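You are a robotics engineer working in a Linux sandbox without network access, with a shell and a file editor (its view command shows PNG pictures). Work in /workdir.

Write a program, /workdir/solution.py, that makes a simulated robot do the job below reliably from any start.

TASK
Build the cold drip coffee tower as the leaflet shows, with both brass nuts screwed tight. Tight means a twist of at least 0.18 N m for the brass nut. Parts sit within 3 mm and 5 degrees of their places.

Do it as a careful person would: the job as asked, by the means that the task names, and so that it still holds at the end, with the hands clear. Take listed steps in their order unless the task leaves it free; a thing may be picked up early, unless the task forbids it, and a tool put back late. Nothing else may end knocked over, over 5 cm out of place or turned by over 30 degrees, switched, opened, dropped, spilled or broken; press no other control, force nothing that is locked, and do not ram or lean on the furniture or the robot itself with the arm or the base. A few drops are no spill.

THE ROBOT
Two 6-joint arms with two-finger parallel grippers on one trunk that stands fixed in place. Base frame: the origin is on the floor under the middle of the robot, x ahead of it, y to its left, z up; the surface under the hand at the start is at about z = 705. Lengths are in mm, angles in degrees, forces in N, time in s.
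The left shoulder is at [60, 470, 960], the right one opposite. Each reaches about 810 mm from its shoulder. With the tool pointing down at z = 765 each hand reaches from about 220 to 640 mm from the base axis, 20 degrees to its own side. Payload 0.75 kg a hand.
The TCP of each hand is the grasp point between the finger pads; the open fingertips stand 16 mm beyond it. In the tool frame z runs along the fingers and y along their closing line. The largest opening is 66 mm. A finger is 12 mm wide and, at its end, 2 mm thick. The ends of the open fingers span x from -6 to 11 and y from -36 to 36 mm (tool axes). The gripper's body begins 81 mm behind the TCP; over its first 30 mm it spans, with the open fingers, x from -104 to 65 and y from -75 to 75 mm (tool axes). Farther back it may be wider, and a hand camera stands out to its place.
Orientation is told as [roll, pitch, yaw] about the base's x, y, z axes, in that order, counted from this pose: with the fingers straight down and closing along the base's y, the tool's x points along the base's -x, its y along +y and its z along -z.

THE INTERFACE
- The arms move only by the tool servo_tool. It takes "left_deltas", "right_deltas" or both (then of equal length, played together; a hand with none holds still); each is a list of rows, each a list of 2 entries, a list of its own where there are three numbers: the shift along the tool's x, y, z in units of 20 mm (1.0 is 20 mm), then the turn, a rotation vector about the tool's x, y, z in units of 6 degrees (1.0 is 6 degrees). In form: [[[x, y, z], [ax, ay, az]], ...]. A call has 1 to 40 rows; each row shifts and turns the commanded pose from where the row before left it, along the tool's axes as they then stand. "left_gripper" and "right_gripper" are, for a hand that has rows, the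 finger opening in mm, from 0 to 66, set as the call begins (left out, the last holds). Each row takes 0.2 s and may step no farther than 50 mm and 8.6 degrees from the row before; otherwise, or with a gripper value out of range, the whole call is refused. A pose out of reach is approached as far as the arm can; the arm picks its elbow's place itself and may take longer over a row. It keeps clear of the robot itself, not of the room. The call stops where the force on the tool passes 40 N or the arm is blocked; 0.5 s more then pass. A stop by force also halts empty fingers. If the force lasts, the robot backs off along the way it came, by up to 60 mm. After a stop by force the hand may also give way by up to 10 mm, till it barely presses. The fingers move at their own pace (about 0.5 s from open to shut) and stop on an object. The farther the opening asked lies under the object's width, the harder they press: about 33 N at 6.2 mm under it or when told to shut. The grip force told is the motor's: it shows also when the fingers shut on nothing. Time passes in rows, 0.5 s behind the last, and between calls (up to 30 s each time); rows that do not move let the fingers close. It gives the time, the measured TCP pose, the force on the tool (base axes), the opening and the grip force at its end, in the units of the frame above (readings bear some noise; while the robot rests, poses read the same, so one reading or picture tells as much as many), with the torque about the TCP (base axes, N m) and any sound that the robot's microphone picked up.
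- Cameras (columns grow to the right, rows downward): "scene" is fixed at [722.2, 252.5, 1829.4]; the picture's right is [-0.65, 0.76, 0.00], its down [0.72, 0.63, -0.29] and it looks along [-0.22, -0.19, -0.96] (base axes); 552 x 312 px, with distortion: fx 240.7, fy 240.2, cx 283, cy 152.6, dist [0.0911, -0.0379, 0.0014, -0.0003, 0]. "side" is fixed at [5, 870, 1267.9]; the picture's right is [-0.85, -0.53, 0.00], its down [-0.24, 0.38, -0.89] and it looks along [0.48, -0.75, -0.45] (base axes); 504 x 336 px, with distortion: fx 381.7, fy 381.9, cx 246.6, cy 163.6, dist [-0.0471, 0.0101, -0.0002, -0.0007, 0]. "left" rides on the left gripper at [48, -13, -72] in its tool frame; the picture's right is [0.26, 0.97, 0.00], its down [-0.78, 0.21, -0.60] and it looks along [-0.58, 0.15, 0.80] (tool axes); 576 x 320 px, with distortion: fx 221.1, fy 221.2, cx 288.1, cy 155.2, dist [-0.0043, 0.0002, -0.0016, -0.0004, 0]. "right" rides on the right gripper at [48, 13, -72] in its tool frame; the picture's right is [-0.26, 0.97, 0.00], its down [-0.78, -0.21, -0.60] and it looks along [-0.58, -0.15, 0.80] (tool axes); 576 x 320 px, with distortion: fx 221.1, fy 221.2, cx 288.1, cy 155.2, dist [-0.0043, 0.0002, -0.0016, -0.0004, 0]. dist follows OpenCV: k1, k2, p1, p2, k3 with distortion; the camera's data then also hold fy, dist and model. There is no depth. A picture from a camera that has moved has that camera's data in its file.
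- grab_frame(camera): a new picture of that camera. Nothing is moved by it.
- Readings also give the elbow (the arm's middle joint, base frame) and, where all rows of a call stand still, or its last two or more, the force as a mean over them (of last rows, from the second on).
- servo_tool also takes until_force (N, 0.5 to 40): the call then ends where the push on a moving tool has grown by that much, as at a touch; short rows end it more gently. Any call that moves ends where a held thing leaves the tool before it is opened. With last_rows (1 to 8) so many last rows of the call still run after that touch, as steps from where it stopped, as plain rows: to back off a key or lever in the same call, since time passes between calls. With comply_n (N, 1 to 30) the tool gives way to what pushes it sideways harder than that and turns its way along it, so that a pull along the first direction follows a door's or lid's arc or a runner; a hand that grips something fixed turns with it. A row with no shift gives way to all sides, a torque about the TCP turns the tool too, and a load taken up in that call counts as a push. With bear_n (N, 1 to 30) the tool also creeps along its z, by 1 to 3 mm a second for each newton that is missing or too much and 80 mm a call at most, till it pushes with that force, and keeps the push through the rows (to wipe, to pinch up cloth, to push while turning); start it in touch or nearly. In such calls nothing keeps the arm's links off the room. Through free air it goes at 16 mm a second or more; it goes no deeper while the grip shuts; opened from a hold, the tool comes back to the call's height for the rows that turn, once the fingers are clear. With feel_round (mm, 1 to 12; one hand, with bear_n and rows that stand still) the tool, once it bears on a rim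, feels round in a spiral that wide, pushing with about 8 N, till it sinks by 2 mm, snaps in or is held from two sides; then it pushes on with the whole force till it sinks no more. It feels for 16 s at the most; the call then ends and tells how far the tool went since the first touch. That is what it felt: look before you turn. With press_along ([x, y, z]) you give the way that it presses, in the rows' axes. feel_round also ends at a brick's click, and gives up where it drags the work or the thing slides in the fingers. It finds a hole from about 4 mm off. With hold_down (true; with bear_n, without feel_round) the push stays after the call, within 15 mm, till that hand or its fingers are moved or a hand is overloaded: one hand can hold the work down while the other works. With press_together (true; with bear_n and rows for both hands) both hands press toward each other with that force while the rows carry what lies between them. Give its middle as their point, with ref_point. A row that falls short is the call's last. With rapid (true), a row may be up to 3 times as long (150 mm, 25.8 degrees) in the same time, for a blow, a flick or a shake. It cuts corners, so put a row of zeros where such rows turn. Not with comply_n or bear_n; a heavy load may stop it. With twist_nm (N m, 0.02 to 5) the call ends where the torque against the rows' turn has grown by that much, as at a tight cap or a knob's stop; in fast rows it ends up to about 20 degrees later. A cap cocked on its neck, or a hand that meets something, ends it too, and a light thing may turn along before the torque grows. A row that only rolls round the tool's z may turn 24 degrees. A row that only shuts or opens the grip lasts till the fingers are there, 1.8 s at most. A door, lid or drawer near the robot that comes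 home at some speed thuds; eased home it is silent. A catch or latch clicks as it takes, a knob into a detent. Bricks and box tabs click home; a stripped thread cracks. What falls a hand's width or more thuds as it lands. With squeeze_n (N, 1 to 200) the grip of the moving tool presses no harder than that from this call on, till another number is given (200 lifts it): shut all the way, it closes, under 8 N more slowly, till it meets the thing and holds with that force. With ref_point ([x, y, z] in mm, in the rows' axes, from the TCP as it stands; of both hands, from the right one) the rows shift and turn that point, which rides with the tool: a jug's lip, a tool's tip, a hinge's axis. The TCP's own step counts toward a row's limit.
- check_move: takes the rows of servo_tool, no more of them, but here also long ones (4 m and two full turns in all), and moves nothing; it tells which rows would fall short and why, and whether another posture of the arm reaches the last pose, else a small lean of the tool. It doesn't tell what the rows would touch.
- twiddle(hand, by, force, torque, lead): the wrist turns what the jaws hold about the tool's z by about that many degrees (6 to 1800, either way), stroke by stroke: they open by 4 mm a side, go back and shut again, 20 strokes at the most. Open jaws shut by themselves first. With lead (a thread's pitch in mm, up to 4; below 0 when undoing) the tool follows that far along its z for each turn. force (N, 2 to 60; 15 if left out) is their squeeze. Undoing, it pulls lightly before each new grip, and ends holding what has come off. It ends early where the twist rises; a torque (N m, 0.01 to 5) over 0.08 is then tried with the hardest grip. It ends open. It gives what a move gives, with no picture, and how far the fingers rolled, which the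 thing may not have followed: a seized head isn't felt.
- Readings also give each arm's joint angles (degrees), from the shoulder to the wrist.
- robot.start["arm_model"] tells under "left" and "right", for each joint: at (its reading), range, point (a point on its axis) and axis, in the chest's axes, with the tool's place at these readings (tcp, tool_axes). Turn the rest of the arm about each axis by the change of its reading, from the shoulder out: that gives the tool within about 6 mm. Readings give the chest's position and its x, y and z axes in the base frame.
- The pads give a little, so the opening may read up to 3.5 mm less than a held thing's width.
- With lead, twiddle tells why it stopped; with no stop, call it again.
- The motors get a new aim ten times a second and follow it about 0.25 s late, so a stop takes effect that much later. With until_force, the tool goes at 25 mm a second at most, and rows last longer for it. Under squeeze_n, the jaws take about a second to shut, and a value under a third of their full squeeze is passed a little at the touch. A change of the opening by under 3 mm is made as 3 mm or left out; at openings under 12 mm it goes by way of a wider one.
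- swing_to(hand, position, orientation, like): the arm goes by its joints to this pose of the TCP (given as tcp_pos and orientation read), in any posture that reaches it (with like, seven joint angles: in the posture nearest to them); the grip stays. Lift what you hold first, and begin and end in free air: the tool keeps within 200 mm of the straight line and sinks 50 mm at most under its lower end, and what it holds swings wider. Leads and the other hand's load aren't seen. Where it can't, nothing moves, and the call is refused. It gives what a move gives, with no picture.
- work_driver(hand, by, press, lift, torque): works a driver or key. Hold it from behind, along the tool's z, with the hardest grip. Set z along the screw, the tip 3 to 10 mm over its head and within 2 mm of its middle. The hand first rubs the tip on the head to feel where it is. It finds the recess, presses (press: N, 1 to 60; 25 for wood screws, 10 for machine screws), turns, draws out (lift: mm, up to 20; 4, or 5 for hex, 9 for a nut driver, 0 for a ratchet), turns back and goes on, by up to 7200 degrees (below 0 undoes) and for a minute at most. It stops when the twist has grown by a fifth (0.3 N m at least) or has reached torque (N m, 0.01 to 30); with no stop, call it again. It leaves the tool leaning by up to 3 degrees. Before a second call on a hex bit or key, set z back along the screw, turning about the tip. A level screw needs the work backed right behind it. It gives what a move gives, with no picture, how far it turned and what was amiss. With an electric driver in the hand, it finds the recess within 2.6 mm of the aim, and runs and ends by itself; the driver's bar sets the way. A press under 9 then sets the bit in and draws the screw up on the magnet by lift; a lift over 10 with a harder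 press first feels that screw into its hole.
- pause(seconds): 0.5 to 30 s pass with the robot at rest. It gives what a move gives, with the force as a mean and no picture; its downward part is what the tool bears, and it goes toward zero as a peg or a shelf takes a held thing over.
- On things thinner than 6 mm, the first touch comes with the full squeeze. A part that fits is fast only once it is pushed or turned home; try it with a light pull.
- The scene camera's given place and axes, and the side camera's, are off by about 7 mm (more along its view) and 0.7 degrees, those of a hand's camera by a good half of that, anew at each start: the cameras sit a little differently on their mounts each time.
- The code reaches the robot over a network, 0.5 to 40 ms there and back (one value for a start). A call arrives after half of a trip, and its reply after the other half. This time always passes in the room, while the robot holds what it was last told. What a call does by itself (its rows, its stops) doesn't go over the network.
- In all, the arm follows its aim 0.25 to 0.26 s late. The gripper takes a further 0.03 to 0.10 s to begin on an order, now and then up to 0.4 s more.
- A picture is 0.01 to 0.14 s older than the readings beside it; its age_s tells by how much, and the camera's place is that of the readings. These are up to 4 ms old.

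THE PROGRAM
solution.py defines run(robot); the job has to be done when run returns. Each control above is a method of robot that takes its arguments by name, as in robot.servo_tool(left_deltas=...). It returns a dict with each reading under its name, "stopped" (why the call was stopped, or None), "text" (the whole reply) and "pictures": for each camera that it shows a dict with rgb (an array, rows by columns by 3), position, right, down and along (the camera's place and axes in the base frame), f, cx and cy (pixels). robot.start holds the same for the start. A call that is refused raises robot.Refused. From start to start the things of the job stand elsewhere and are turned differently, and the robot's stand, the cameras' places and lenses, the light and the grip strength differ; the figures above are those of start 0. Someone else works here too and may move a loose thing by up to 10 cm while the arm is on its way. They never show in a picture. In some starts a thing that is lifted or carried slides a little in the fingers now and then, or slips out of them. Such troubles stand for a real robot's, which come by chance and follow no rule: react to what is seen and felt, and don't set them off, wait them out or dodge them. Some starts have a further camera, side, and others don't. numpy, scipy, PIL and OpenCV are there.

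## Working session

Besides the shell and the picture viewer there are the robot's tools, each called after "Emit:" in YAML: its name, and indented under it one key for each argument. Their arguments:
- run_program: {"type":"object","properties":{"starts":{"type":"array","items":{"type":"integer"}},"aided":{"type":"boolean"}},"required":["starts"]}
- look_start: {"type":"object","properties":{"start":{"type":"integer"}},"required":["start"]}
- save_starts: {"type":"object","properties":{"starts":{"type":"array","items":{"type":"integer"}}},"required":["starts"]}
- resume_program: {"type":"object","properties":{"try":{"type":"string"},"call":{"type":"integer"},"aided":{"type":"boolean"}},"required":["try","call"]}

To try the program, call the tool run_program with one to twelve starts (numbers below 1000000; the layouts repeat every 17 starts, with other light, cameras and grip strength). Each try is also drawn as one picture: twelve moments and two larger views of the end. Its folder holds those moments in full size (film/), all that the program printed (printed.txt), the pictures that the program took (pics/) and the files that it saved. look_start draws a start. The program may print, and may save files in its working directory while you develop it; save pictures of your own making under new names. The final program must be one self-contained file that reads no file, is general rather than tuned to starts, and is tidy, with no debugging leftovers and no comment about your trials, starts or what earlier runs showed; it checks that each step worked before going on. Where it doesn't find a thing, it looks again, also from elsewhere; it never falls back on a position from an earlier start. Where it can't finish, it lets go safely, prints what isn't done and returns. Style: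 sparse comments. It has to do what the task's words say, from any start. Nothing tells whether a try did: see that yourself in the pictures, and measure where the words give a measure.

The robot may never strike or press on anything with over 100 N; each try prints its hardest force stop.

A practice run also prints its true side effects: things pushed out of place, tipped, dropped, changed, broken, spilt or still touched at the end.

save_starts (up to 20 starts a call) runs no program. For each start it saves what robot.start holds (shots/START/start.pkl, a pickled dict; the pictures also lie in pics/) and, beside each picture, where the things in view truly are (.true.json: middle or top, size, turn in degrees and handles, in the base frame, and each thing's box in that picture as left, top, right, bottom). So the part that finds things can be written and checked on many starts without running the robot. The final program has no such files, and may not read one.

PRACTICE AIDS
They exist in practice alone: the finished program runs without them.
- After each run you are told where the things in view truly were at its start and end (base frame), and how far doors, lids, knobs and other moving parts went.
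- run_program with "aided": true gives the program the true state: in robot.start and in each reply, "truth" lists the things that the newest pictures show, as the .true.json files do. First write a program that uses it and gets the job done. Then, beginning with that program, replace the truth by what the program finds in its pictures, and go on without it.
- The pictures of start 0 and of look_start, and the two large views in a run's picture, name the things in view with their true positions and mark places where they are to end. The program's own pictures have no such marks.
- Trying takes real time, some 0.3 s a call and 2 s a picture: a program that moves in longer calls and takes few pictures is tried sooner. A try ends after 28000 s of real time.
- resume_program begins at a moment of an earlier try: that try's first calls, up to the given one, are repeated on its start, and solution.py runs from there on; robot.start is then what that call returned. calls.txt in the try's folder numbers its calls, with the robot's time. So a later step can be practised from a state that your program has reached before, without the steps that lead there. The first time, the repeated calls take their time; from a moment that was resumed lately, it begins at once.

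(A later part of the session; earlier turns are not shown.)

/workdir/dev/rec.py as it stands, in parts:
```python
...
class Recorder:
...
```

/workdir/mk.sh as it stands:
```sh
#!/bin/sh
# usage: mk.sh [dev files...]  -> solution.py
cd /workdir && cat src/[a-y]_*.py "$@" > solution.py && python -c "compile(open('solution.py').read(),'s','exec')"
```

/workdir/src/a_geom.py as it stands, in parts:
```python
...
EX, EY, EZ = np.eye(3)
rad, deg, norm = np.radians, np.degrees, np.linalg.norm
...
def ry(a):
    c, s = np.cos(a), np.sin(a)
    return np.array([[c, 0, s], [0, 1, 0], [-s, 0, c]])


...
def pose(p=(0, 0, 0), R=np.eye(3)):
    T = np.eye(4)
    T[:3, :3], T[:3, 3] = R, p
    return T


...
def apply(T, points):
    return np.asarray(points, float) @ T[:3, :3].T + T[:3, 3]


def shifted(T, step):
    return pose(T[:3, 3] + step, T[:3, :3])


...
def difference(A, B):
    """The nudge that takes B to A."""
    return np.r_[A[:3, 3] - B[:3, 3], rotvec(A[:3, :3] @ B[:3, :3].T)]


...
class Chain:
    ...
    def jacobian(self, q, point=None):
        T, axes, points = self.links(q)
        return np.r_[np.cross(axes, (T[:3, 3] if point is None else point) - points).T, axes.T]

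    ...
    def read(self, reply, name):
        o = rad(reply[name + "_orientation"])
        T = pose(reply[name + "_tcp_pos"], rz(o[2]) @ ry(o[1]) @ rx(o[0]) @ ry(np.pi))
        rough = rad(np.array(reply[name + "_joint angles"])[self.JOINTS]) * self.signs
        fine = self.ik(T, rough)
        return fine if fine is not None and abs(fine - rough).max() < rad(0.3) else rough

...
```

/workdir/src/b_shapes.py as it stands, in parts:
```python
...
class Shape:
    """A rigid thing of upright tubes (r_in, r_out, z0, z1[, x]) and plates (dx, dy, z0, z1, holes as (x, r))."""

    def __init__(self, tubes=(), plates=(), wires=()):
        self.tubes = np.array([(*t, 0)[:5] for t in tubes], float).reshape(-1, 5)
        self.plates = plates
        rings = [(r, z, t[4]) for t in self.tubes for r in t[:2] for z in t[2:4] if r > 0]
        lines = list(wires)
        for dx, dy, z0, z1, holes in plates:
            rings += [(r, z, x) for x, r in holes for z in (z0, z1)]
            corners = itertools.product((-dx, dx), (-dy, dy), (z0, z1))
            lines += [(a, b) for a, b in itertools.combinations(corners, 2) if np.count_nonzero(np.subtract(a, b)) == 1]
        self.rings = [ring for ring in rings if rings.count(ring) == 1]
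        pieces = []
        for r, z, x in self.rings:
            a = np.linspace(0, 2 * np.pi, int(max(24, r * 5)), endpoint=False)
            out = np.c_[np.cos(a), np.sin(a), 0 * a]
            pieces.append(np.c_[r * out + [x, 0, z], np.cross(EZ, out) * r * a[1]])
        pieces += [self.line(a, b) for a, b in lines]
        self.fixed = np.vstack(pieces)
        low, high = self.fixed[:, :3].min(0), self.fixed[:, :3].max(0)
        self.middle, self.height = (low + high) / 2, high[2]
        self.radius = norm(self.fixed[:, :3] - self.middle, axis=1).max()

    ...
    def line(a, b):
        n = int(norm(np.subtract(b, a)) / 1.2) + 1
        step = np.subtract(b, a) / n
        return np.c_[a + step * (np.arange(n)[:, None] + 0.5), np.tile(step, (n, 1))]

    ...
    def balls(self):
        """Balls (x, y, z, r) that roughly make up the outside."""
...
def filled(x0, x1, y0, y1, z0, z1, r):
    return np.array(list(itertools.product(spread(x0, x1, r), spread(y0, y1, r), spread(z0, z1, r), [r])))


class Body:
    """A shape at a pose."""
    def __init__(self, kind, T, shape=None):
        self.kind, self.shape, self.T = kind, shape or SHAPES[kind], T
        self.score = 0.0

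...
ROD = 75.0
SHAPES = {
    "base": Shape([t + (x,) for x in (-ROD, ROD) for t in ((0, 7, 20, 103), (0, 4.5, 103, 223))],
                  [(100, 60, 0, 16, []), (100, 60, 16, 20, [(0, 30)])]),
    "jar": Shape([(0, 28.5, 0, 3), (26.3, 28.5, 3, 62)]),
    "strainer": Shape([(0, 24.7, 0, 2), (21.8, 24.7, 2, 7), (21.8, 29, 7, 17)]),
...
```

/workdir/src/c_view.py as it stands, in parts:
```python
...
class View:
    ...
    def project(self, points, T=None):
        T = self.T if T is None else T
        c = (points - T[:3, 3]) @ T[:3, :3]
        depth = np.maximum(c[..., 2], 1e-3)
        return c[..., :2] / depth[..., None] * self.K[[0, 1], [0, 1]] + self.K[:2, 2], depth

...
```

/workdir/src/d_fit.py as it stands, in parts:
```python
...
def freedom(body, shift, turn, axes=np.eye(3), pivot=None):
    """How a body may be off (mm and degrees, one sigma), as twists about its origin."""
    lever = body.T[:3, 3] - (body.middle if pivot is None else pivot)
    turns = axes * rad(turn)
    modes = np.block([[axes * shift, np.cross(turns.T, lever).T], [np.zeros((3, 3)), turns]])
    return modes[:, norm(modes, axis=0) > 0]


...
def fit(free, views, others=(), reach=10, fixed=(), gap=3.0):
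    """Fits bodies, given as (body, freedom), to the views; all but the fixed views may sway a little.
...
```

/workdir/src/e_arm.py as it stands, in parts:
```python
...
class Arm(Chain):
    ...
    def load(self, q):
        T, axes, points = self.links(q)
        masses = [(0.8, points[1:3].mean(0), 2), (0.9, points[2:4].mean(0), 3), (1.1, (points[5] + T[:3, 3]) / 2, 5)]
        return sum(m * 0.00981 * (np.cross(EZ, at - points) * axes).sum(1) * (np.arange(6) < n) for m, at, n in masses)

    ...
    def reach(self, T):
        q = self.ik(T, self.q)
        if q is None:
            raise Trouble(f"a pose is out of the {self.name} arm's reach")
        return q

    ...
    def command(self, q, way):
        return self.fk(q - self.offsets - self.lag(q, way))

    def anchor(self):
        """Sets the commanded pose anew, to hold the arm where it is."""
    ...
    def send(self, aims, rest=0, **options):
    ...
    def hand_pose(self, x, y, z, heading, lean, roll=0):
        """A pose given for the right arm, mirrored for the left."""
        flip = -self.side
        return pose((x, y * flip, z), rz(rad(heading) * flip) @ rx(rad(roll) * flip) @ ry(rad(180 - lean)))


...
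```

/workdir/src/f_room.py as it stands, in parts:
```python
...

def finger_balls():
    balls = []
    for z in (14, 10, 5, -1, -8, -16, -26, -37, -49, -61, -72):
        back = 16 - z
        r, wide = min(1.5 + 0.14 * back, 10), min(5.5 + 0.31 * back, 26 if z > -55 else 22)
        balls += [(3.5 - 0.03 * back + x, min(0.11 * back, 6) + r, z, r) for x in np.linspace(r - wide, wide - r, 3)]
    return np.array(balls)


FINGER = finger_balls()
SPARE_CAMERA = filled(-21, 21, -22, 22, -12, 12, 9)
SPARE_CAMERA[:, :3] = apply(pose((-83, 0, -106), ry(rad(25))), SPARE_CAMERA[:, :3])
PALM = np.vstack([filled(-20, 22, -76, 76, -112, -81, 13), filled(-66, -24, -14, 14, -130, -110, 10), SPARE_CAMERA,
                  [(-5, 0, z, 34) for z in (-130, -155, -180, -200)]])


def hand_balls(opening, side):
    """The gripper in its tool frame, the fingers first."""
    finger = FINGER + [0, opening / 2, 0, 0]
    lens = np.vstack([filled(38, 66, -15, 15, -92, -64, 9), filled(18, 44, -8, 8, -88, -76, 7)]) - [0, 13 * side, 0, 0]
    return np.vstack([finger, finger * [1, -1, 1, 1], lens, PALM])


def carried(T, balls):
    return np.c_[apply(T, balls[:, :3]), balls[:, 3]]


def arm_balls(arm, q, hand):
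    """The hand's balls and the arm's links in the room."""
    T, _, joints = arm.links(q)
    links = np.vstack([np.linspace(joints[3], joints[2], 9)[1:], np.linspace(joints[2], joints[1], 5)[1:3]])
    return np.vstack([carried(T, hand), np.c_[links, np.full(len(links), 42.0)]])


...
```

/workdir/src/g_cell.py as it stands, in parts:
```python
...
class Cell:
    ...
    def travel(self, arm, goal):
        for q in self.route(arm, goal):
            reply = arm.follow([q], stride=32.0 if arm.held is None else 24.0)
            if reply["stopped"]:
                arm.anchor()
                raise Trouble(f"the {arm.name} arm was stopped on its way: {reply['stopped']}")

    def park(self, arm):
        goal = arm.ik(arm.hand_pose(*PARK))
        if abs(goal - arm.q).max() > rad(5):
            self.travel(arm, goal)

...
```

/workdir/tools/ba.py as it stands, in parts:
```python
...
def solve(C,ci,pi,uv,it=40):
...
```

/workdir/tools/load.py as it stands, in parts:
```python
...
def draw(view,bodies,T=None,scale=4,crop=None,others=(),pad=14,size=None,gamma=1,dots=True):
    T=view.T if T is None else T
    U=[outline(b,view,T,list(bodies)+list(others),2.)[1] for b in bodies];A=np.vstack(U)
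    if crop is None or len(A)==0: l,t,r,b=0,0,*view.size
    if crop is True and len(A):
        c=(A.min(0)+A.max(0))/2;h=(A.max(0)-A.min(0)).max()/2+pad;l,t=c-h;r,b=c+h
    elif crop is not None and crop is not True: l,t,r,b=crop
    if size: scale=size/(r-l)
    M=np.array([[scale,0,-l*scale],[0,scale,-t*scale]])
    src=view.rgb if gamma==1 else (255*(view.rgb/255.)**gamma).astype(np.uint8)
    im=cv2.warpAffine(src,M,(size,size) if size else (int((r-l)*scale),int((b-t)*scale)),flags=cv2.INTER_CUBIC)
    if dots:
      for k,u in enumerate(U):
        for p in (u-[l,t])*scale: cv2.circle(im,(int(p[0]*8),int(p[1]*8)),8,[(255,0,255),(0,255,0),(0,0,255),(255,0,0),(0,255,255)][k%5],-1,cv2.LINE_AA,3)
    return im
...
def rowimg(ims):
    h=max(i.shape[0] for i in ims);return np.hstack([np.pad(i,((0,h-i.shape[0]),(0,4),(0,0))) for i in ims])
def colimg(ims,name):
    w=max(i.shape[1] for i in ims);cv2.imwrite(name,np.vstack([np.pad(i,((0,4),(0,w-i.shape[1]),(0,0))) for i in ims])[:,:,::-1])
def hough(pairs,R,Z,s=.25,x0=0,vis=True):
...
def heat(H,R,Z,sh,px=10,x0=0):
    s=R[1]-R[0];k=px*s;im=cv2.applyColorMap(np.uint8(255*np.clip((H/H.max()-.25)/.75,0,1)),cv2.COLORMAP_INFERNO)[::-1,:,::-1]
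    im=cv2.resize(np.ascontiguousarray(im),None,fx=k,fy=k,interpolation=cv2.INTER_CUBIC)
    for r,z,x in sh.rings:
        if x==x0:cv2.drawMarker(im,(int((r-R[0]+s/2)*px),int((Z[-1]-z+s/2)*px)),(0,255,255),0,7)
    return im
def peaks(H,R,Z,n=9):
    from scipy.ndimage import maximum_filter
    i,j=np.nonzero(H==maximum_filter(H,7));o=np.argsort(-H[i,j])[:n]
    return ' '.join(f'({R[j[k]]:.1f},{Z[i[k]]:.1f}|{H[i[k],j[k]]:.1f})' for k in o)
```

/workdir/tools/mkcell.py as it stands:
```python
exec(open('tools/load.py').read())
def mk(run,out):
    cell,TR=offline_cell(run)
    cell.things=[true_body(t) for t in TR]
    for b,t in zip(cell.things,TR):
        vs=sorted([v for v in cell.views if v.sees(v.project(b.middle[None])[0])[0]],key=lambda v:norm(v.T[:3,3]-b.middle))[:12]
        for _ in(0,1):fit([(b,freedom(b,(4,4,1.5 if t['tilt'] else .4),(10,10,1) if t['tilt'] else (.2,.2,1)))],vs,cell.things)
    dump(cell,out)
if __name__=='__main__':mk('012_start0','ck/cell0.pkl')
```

View /workdir/v/a.png

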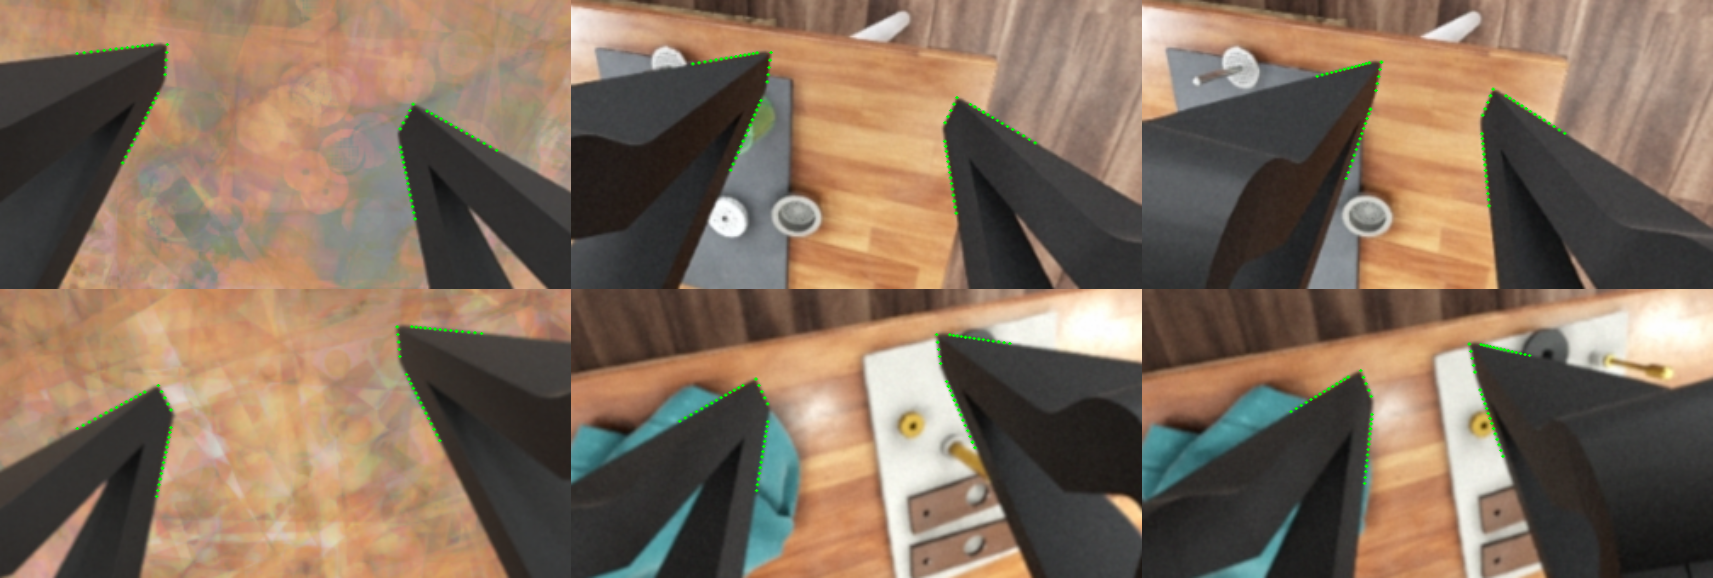

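View /workdir/v/b.png

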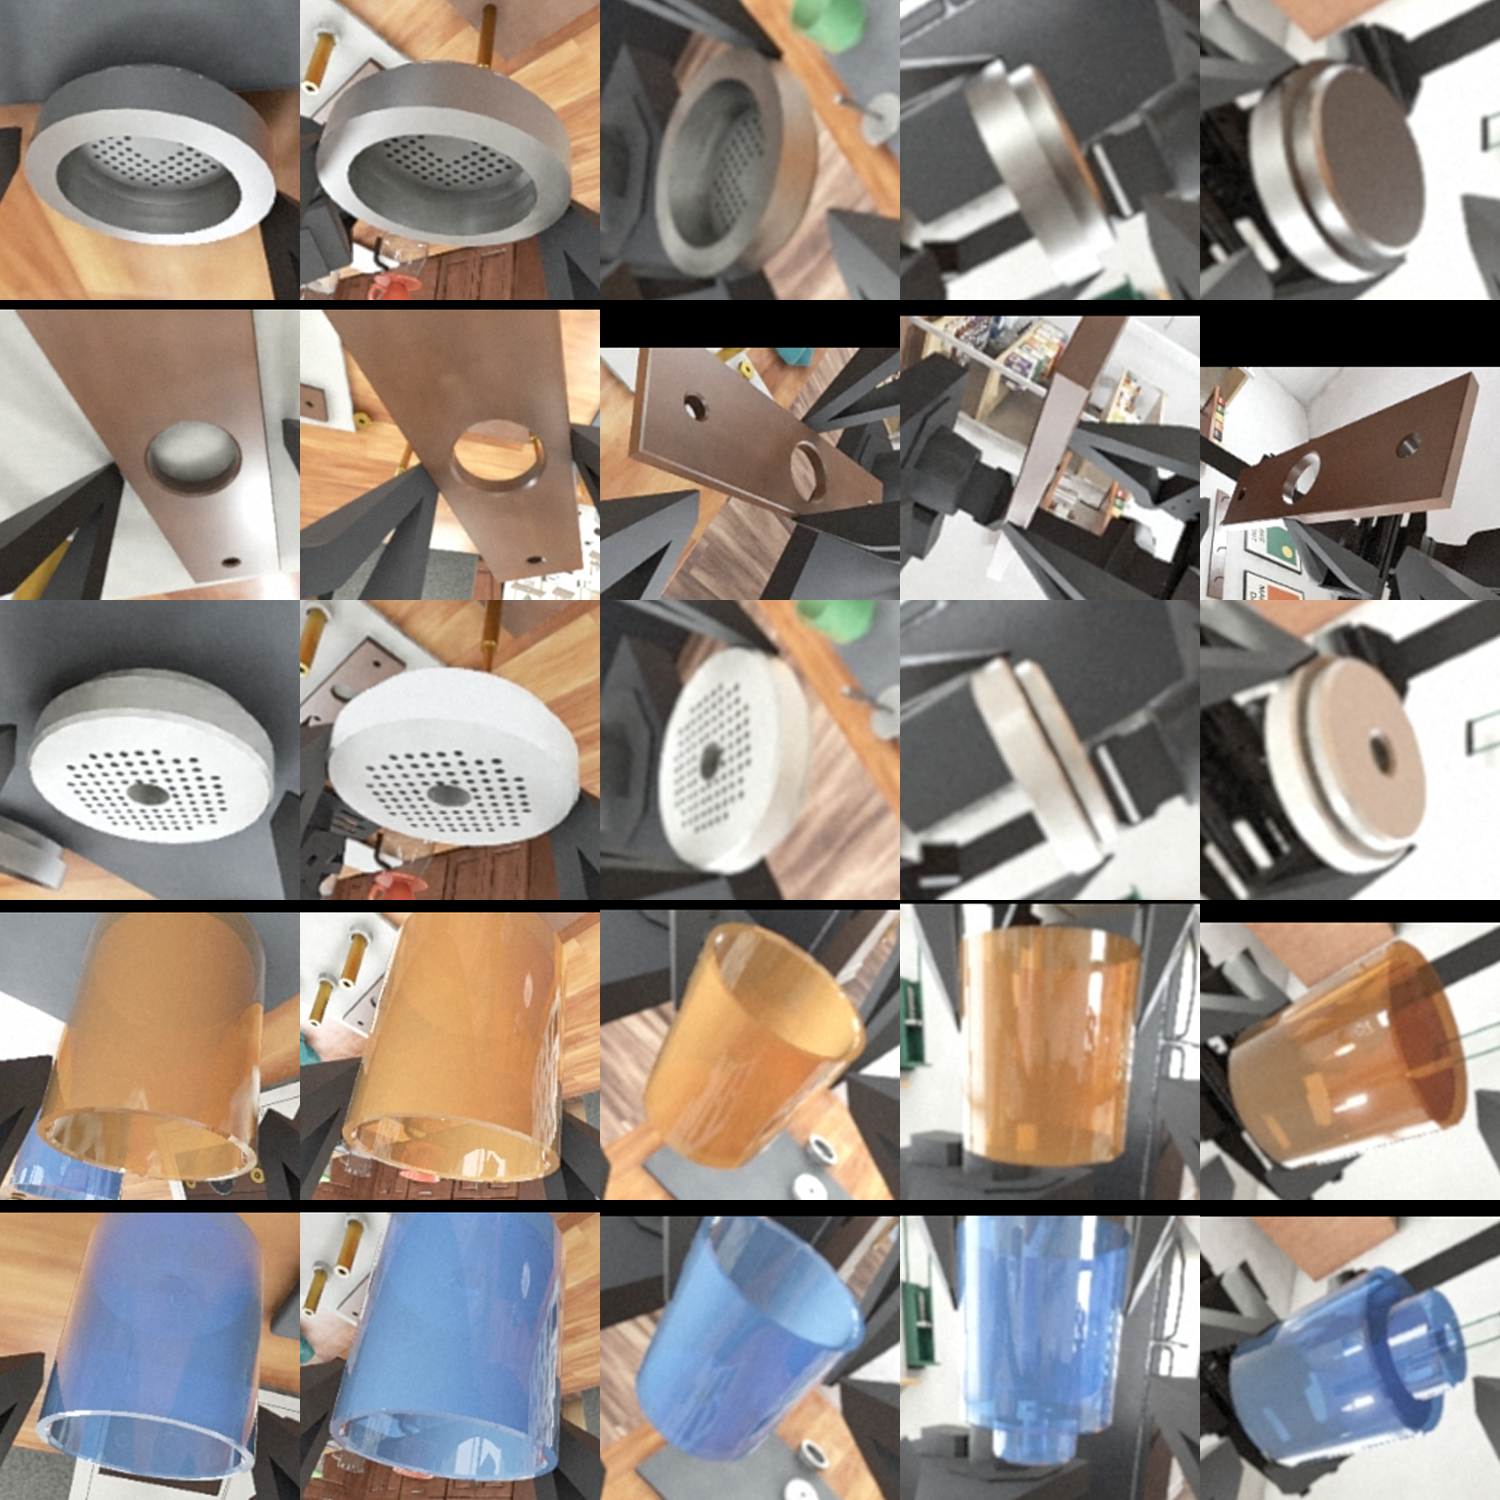

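```bash
cd /workdir && rm -f v/*.png; sed -i 's/M=np.array(\[\[scale,0,-l\*scale\],\[0,scale,-t\*scale\]\])/M=np.array([[scale,0,-l*scale],[0,scale,-t*scale]],float)/' tools/load.py && python /tmp/a.py
```

```text
[-0.94  0.4   0.81] 0.5205776510508017 ['plate', 'plate', 'plate', 'rod', 'top', 'top', 'rod', 'plate', 'plate', 'plate', 'rod', 'top', 'top', 'rod', 'socket', 'socket', 'hand', 'hand', 'hand']
[ -1.79 257.19 -93.42]
[-260.94    0.96  -95.43]
[257.18  -1.22 -94.38]
```

View /workdir/v/a.png

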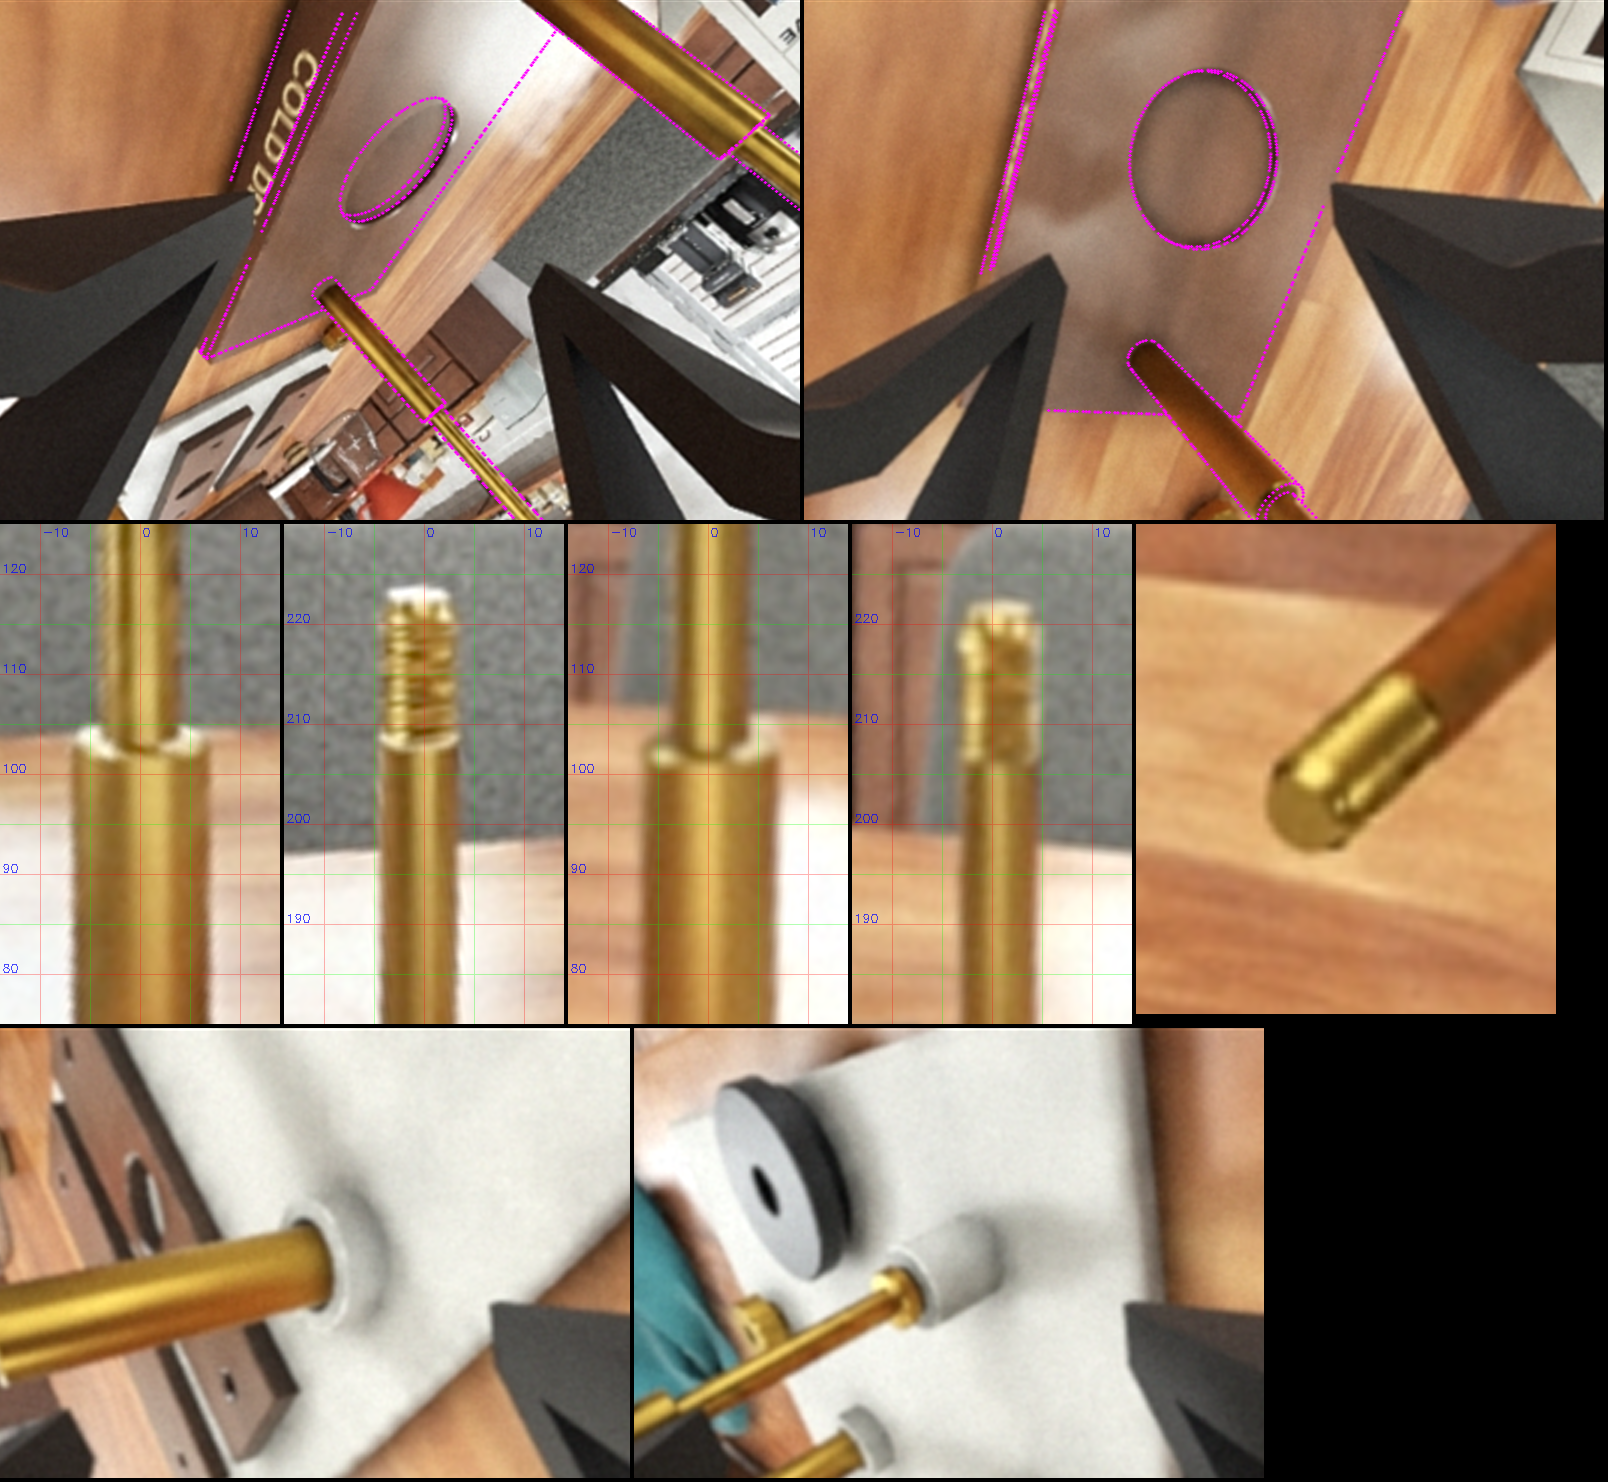

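View /workdir/v/b.png

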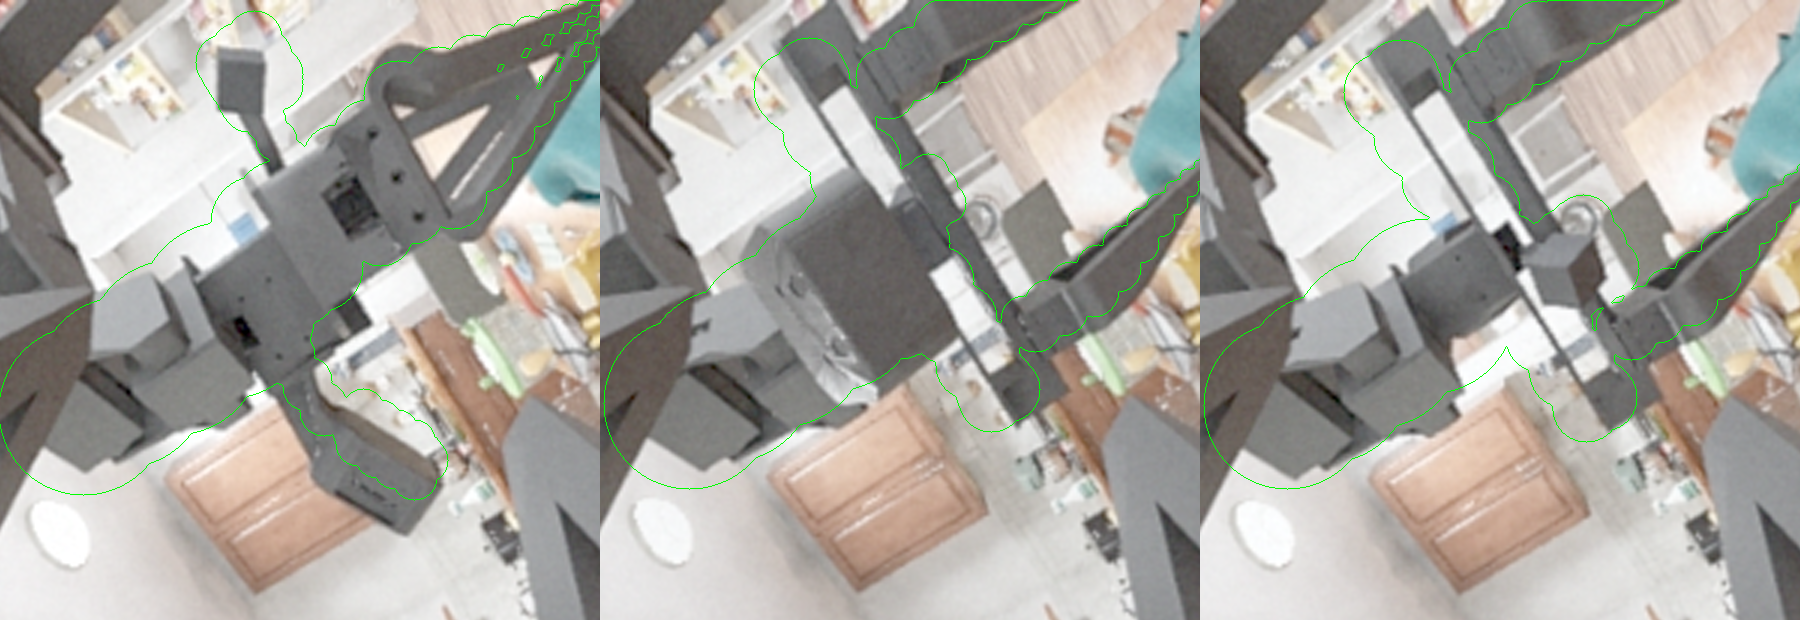

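```bash
cd /workdir && rm -f v/*.png; cat > /tmp/a.py <<'E'
exec(open('tools/load.py').read())
O=load('runs/017_start0/out.pkl');b,V,cams=load('ck/base0.pkl');T0=b.T.copy()
def mk(h,dx=100,dy=60,d=5,r=30,rod=75): return Shape([t+(x,) for x in(-rod,rod) for t in((0,7,h,103),(0,4,103,223))],[(dx,dy,0,h,[])])
for h in(22,23,24,25,26):
    b=Body('base',T0,mk(h));
    for _ in(0,1):fit([(b,freedom(b,(2,2,.3),(.2,.2,.5)))],V)
    print(h,round(b.score,3),b.T[:3,3])
for rod in(74.5,75,75.5):
    b=Body('base',T0,mk(24,rod=rod))
    for _ in(0,1):fit([(b,freedom(b,(2,2,.3),(.2,.2,.5)))],V)
    print(rod,round(b.score,3))
b=Body('base',T0,mk(24))
for _ in(0,1):fit([(b,freedom(b,(2,2,.3),(.2,.2,.5)))],V)
pairs=[]
for v,c in zip(V,fit.cameras): v.T=c;pairs.append((v,b))
R=np.arange(24,36,.25);Z=np.arange(12,30,.25);H=hough([pairs[k] for k in(0,1,2,7,8,9)],R,Z,vis=False);print(peaks(H,R,Z,5))
ims=[]
for (tag,v,T,op),plane in zip([o for o in O if o[0]=='hand'],'xyy'):
    s=.4;u=np.arange(-115,85,s);w=np.arange(25,-165,-s);U,W=np.meshgrid(u,w)
    pts=np.stack([U,0*U,W],-1) if plane=='x' else np.stack([0*U,U+15,W],-1)
    im=cv2.remap((255*(v.rgb/255.)**.6).astype(np.uint8),v.project(apply(T,pts))[0].astype(np.float32),None,cv2.INTER_CUBIC);o=im.copy()
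    for a in range(-100,100,20):
        x=int((a+115-15*(plane=='y'))/s);cv2.line(o,(x,0),(x,im.shape[0]),(0,255,0) if a else (255,0,0),1);cv2.putText(im,str(a),(x+2,12),0,.4,(0,0,255))
    for a in range(20,-165,-20):
        y=int((25-a)/s);cv2.line(o,(0,y),(im.shape[1],y),(0,255,0) if a else (255,0,0),1);cv2.putText(im,str(a),(2,y-2),0,.4,(0,0,255))
    ims.append(cv2.addWeighted(im,.6,o,.4,0))
colimg([rowimg(ims+[heat(H,R,Z,b.shape,12)])],'v/a.png')
E
python /tmp/a.py
```

```text
22 0.704 [522.9  -15.67 706.6 ]
23 0.702 [523.06 -15.47 706.12]
24 0.7 [523.15 -15.58 705.89]
25 0.693 [523.45 -15.93 705.47]
26 0.69 [523.6  -15.74 705.16]
74.5 0.67
75 0.698
75.5 0.704
(30.2,22.8|6.9) (29.5,20.0|5.7) (26.0,24.5|5.1)
```

View /workdir/v/a.png

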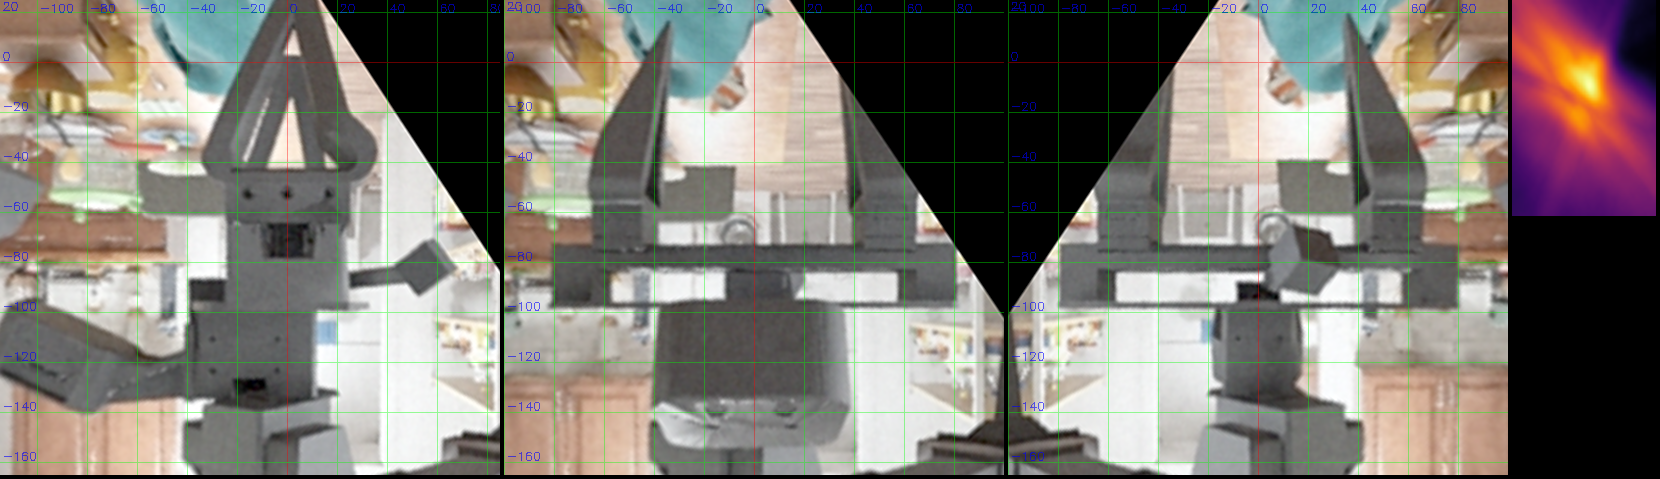

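```bash
cd /workdir && python - <<'E'
s=open('src/b_shapes.py').read()
a=s.index('    "base": Shape');b=s.index('    "jar": Shape')
s=s[:a]+'''    "base": Shape([t + (x,) for x in (-ROD, ROD) for t in ((0, 7, 23, 103), (0, 4, 103, 223))],
                  [(100, 60, 0, 23, [])], rings=[(30, 23, 0)]),
'''+s[b:]
s=s.replace("def __init__(self, tubes=(), plates=(), wires=()):","def __init__(self, tubes=(), plates=(), wires=(), rings=()):")
s=s.replace("rings = [(r, z, t[4]) for t in self.tubes","rings = list(rings) + [(r, z, t[4]) for t in self.tubes")
open('src/b_shapes.py','w').write(s)
s=open('src/f_room.py').read()
a=s.index('FINGER = finger_balls()');b=s.index('def carried')
s=s[:a]+'''FINGER = finger_balls()
PALM = np.vstack([filled(-18, 18, -77, 77, -99, -73, 9), filled(-39, 12, -17, 17, -135, -87, 12),
                  filled(-58, -36, -14, 14, -137, -115, 10),
                  carried(pose((-79, 0, -117), ry(rad(27))), filled(-23, 23, -23, 23, -13, 13, 9)),
                  [(-6, 0, z, 38) for z in (-160, -180, -200)]])
LENS = np.vstack([filled(41, 67, -12, 12, -94, -69, 9), filled(17, 45, -6, 6, -92, -81, 6)])


def hand_balls(opening, side):
    """The gripper in its tool frame, the fingers first."""
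    finger = FINGER + [0, opening / 2, 0, 0]
    return np.vstack([finger, finger * [1, -1, 1, 1], LENS - [0, 14 * side, 0, 0], PALM])


'''+s[s.index('def arm_balls'):]
s=s.replace('def finger_balls():','''def carried(T, balls):
    return np.c_[apply(T, balls[:, :3]), balls[:, 3]]


def finger_balls():''').replace("min(5.5 + 0.31 * back, 26 if z > -55 else 22)","min(5.5 + 0.35 * back, 28 if z > -55 else 21)").replace("(3.5 - 0.03 * back + x,","(3.5 - 0.04 * back + x,")
open('src/f_room.py','w').write(s)
E
python tools/mkcell.py
cat > dev/q6.py <<'E'
def run(robot):
    robot=Recorder(robot);cell=load('/workdir/ck/cell0.pkl',robot);rng=np.random.default_rng(1);OUT=[]
    for a in cell.arms: a.anchor()
    B=-rad([0.9,1.5,1.6,1.2,1.0,1.6])
    ST={'A':((1,1,.45,0),0),'B':((1,1,0),0),'E':((1,1,.7,.5,.3,.15,0),0),'V':((1,1,.6,.3,0),14),'W':((1,1,.6,.3,0,0,0,0),26),'D':((1,1,-.8,-.8,.6,.6,-.45,-.45,.3,.3,-.2,-.2,0),0)}
    for a,p in((cell.arms[0],(400,0,830,0,35)),(cell.arms[1],(390,-75,960,30,20))):
        T0=a.hand_pose(*p);cell.travel(a,a.reach(T0))
        for n,(sh,up) in ST.items():
            E=[];J=[]
            for k in range(8):
                T=shifted(T0,rng.uniform(-2,2,3)*(k>2));q=a.reach(T);way=np.where(np.linalg.solve(a.jacobian(q),np.r_[-EZ,0,0,0])<0,-1.,1.)
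                if n[0] in'VW': aims=[a.command(a.reach(shifted(T,up*EZ*s))+B*way*(i<2),way) for i,s in enumerate((1,1,1)+sh[2:])]
                else: aims=[a.command(q+B*way*s,way*(n!='D')) for s in sh]
                a.send(aims,1);E.append(difference(a.T,T)[:3]);J.append(deg(a.q-q))
            E=np.array(E);print(a.name[0],n,'mean',E.mean(0),'same',E[:3].std(0),'all',E.std(0),'J',np.std(J,0))
        cell.park(a)
E
./mk.sh dev/rec.py dev/q6.py
```

```text
(no output)
```

Emit:
resume_program:
  try: "012_start0"
  call: 71

```text
start 0: the program ran to its end; ended at 339 s after 102 calls; force stops 0; side effects: none; picture: runs/018_start0/film.png
truly, at the start (base frame, mm): amber jar middle [630.0, 236.0, 745.0], turned -84.0 degrees; jar strainer middle [486.0, 442.0, 719.0], turned 34.0 degrees; grounds cup middle [365.0, 391.0, 746.0], turned 162.0 degrees; stemmed filter middle [335.0, 285.0, 747.0], turned -166.0 degrees; drip spreader middle [513.0, 351.0, 721.0], turned 73.0 degrees; water tank middle [642.0, 139.0, 742.0], turned 143.0 degrees; needle valve middle [348.0, -260.0, 764.0], turned -88.0 degrees; tank lid middle [329.0, -336.0, 721.0], turned 145.0 degrees; tower shelf middle [594.0, -335.0, 719.0], turned -93.0 degrees; brass sleeve middle [433.0, -248.0, 756.0], turned -88.0 degrees; tower shelf middle [513.0, -330.0, 719.0], turned -88.0 degrees; brass sleeve middle [436.0, -363.0, 756.0], turned -88.0 degrees; brass nut middle [611.0, -189.0, 713.0], turned -128.0 degrees; brass nut middle [392.0, -417.0, 722.0], turned 147.0 degrees; glassware board middle [497.0, 305.0, 709.0], turned -90.0 degrees; drip tower base middle [522.0, -10.0, 817.0], turned -90.0 degrees
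truly, at the end (base frame, mm): amber jar middle [630.0, 236.0, 745.0], turned -84.0 degrees; jar strainer middle [486.0, 442.0, 719.0], turned 34.0 degrees; grounds cup middle [365.0, 391.0, 746.0], turned 162.0 degrees; stemmed filter middle [335.0, 285.0, 747.0], turned -166.0 degrees; drip spreader middle [513.0, 351.0, 721.0], turned 73.0 degrees; water tank middle [642.0, 139.0, 742.0], turned 143.0 degrees; needle valve middle [348.0, -260.0, 764.0], turned -88.0 degrees; tank lid middle [329.0, -336.0, 721.0], turned 145.0 degrees; tower shelf middle [594.0, -335.0, 719.0], turned -93.0 degrees; brass sleeve middle [433.0, -248.0, 756.0], turned -88.0 degrees; tower shelf middle [513.0, -330.0, 719.0], turned -88.0 degrees; brass sleeve middle [436.0, -363.0, 756.0], turned -88.0 degrees; brass nut middle [611.0, -189.0, 713.0], turned -128.0 degrees; brass nut middle [392.0, -417.0, 722.0], turned 147.0 degrees; teal gym shorts middle [420.0, -683.0, 740.0], its own corners (two of the hem, then the upper outer ends) [[469.0, -694.0, 706.0], [464.0, -577.0, 706.0], [353.0, -564.0, 710.0], [330.0, -712.0, 707.0]], the middle of its top edge [399.0, -606.0, 706.0], 18% lying open; tower parts board middle [475.0, -331.0, 719.0], turned -88.0 degrees
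l A mean [-1.1   1.09 -3.88] same [0.41 0.73 0.79] all [0.36 0.71 1.31] J [0.07 0.16 0.19 0.13 0.13 0.09]
l B mean [-0.02  0.31 -3.46] same [0.86 0.17 0.73] all [1.13 0.49 0.68] J [0.1  0.16 0.29 0.14 0.21 0.23]
l E mean [-0.75  0.43 -4.44] same [0.57 0.37 0.82] all [0.48 0.63 1.01] J [0.07 0.1  0.21 0.14 0.21 0.15]
l V mean [ 0.25  0.06 -1.62] same [0.36 0.52 0.34] all [0.74 0.61 0.74] J [0.11 0.07 0.12 0.13 0.17 0.16]
l W mean [ 0.65 -0.11 -2.12] same [1.01 0.59 1.  ] all [0.73 0.85 0.76] J [0.06 0.11 0.21 0.27 0.18 0.32]
l D mean [ 1.36 -0.34 -1.08] same [0.12 1.33 1.24] all [0.92 1.23 1.23] J [0.12 0.09 0.31 0.15 0.19 0.22]
r A mean [ 0.49 -0.11 -2.88] same [0.57 0.38 0.73] all [0.6  0.62 0.65] J [0.12 0.13 0.2  0.24 0.13 0.3 ]
r B mean [ 0.74  0.14 -2.41] same [0.04 0.3  0.66] all [0.33 0.46 1.03] J [0.05 0.13 0.16 0.19 0.14 0.23]
r E mean [ 0.87 -0.73 -2.61] same [0.74 0.61 0.87] all [0.66 0.74 0.82] J [0.11 0.07 0.15 0.05 0.17 0.12]
r V mean [ 1.25 -0.86 -1.13] same [0.26 0.6  0.33] all [0.75 0.66 0.58] J [0.14 0.09 0.15 0.21 0.11 0.29]
r W mean [ 1.11 -0.05 -1.75] same [0.51 0.4  0.41] all [0.9  0.73 0.65] J [0.18 0.1  0.16 0.19 0.21 0.27]
r D mean [1.26 1.38 1.97] same [0.26 1.27 0.57] all [0.51 0.88 0.83] J [0.08 0.18 0.19 0.08 0.15 0.13]
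```

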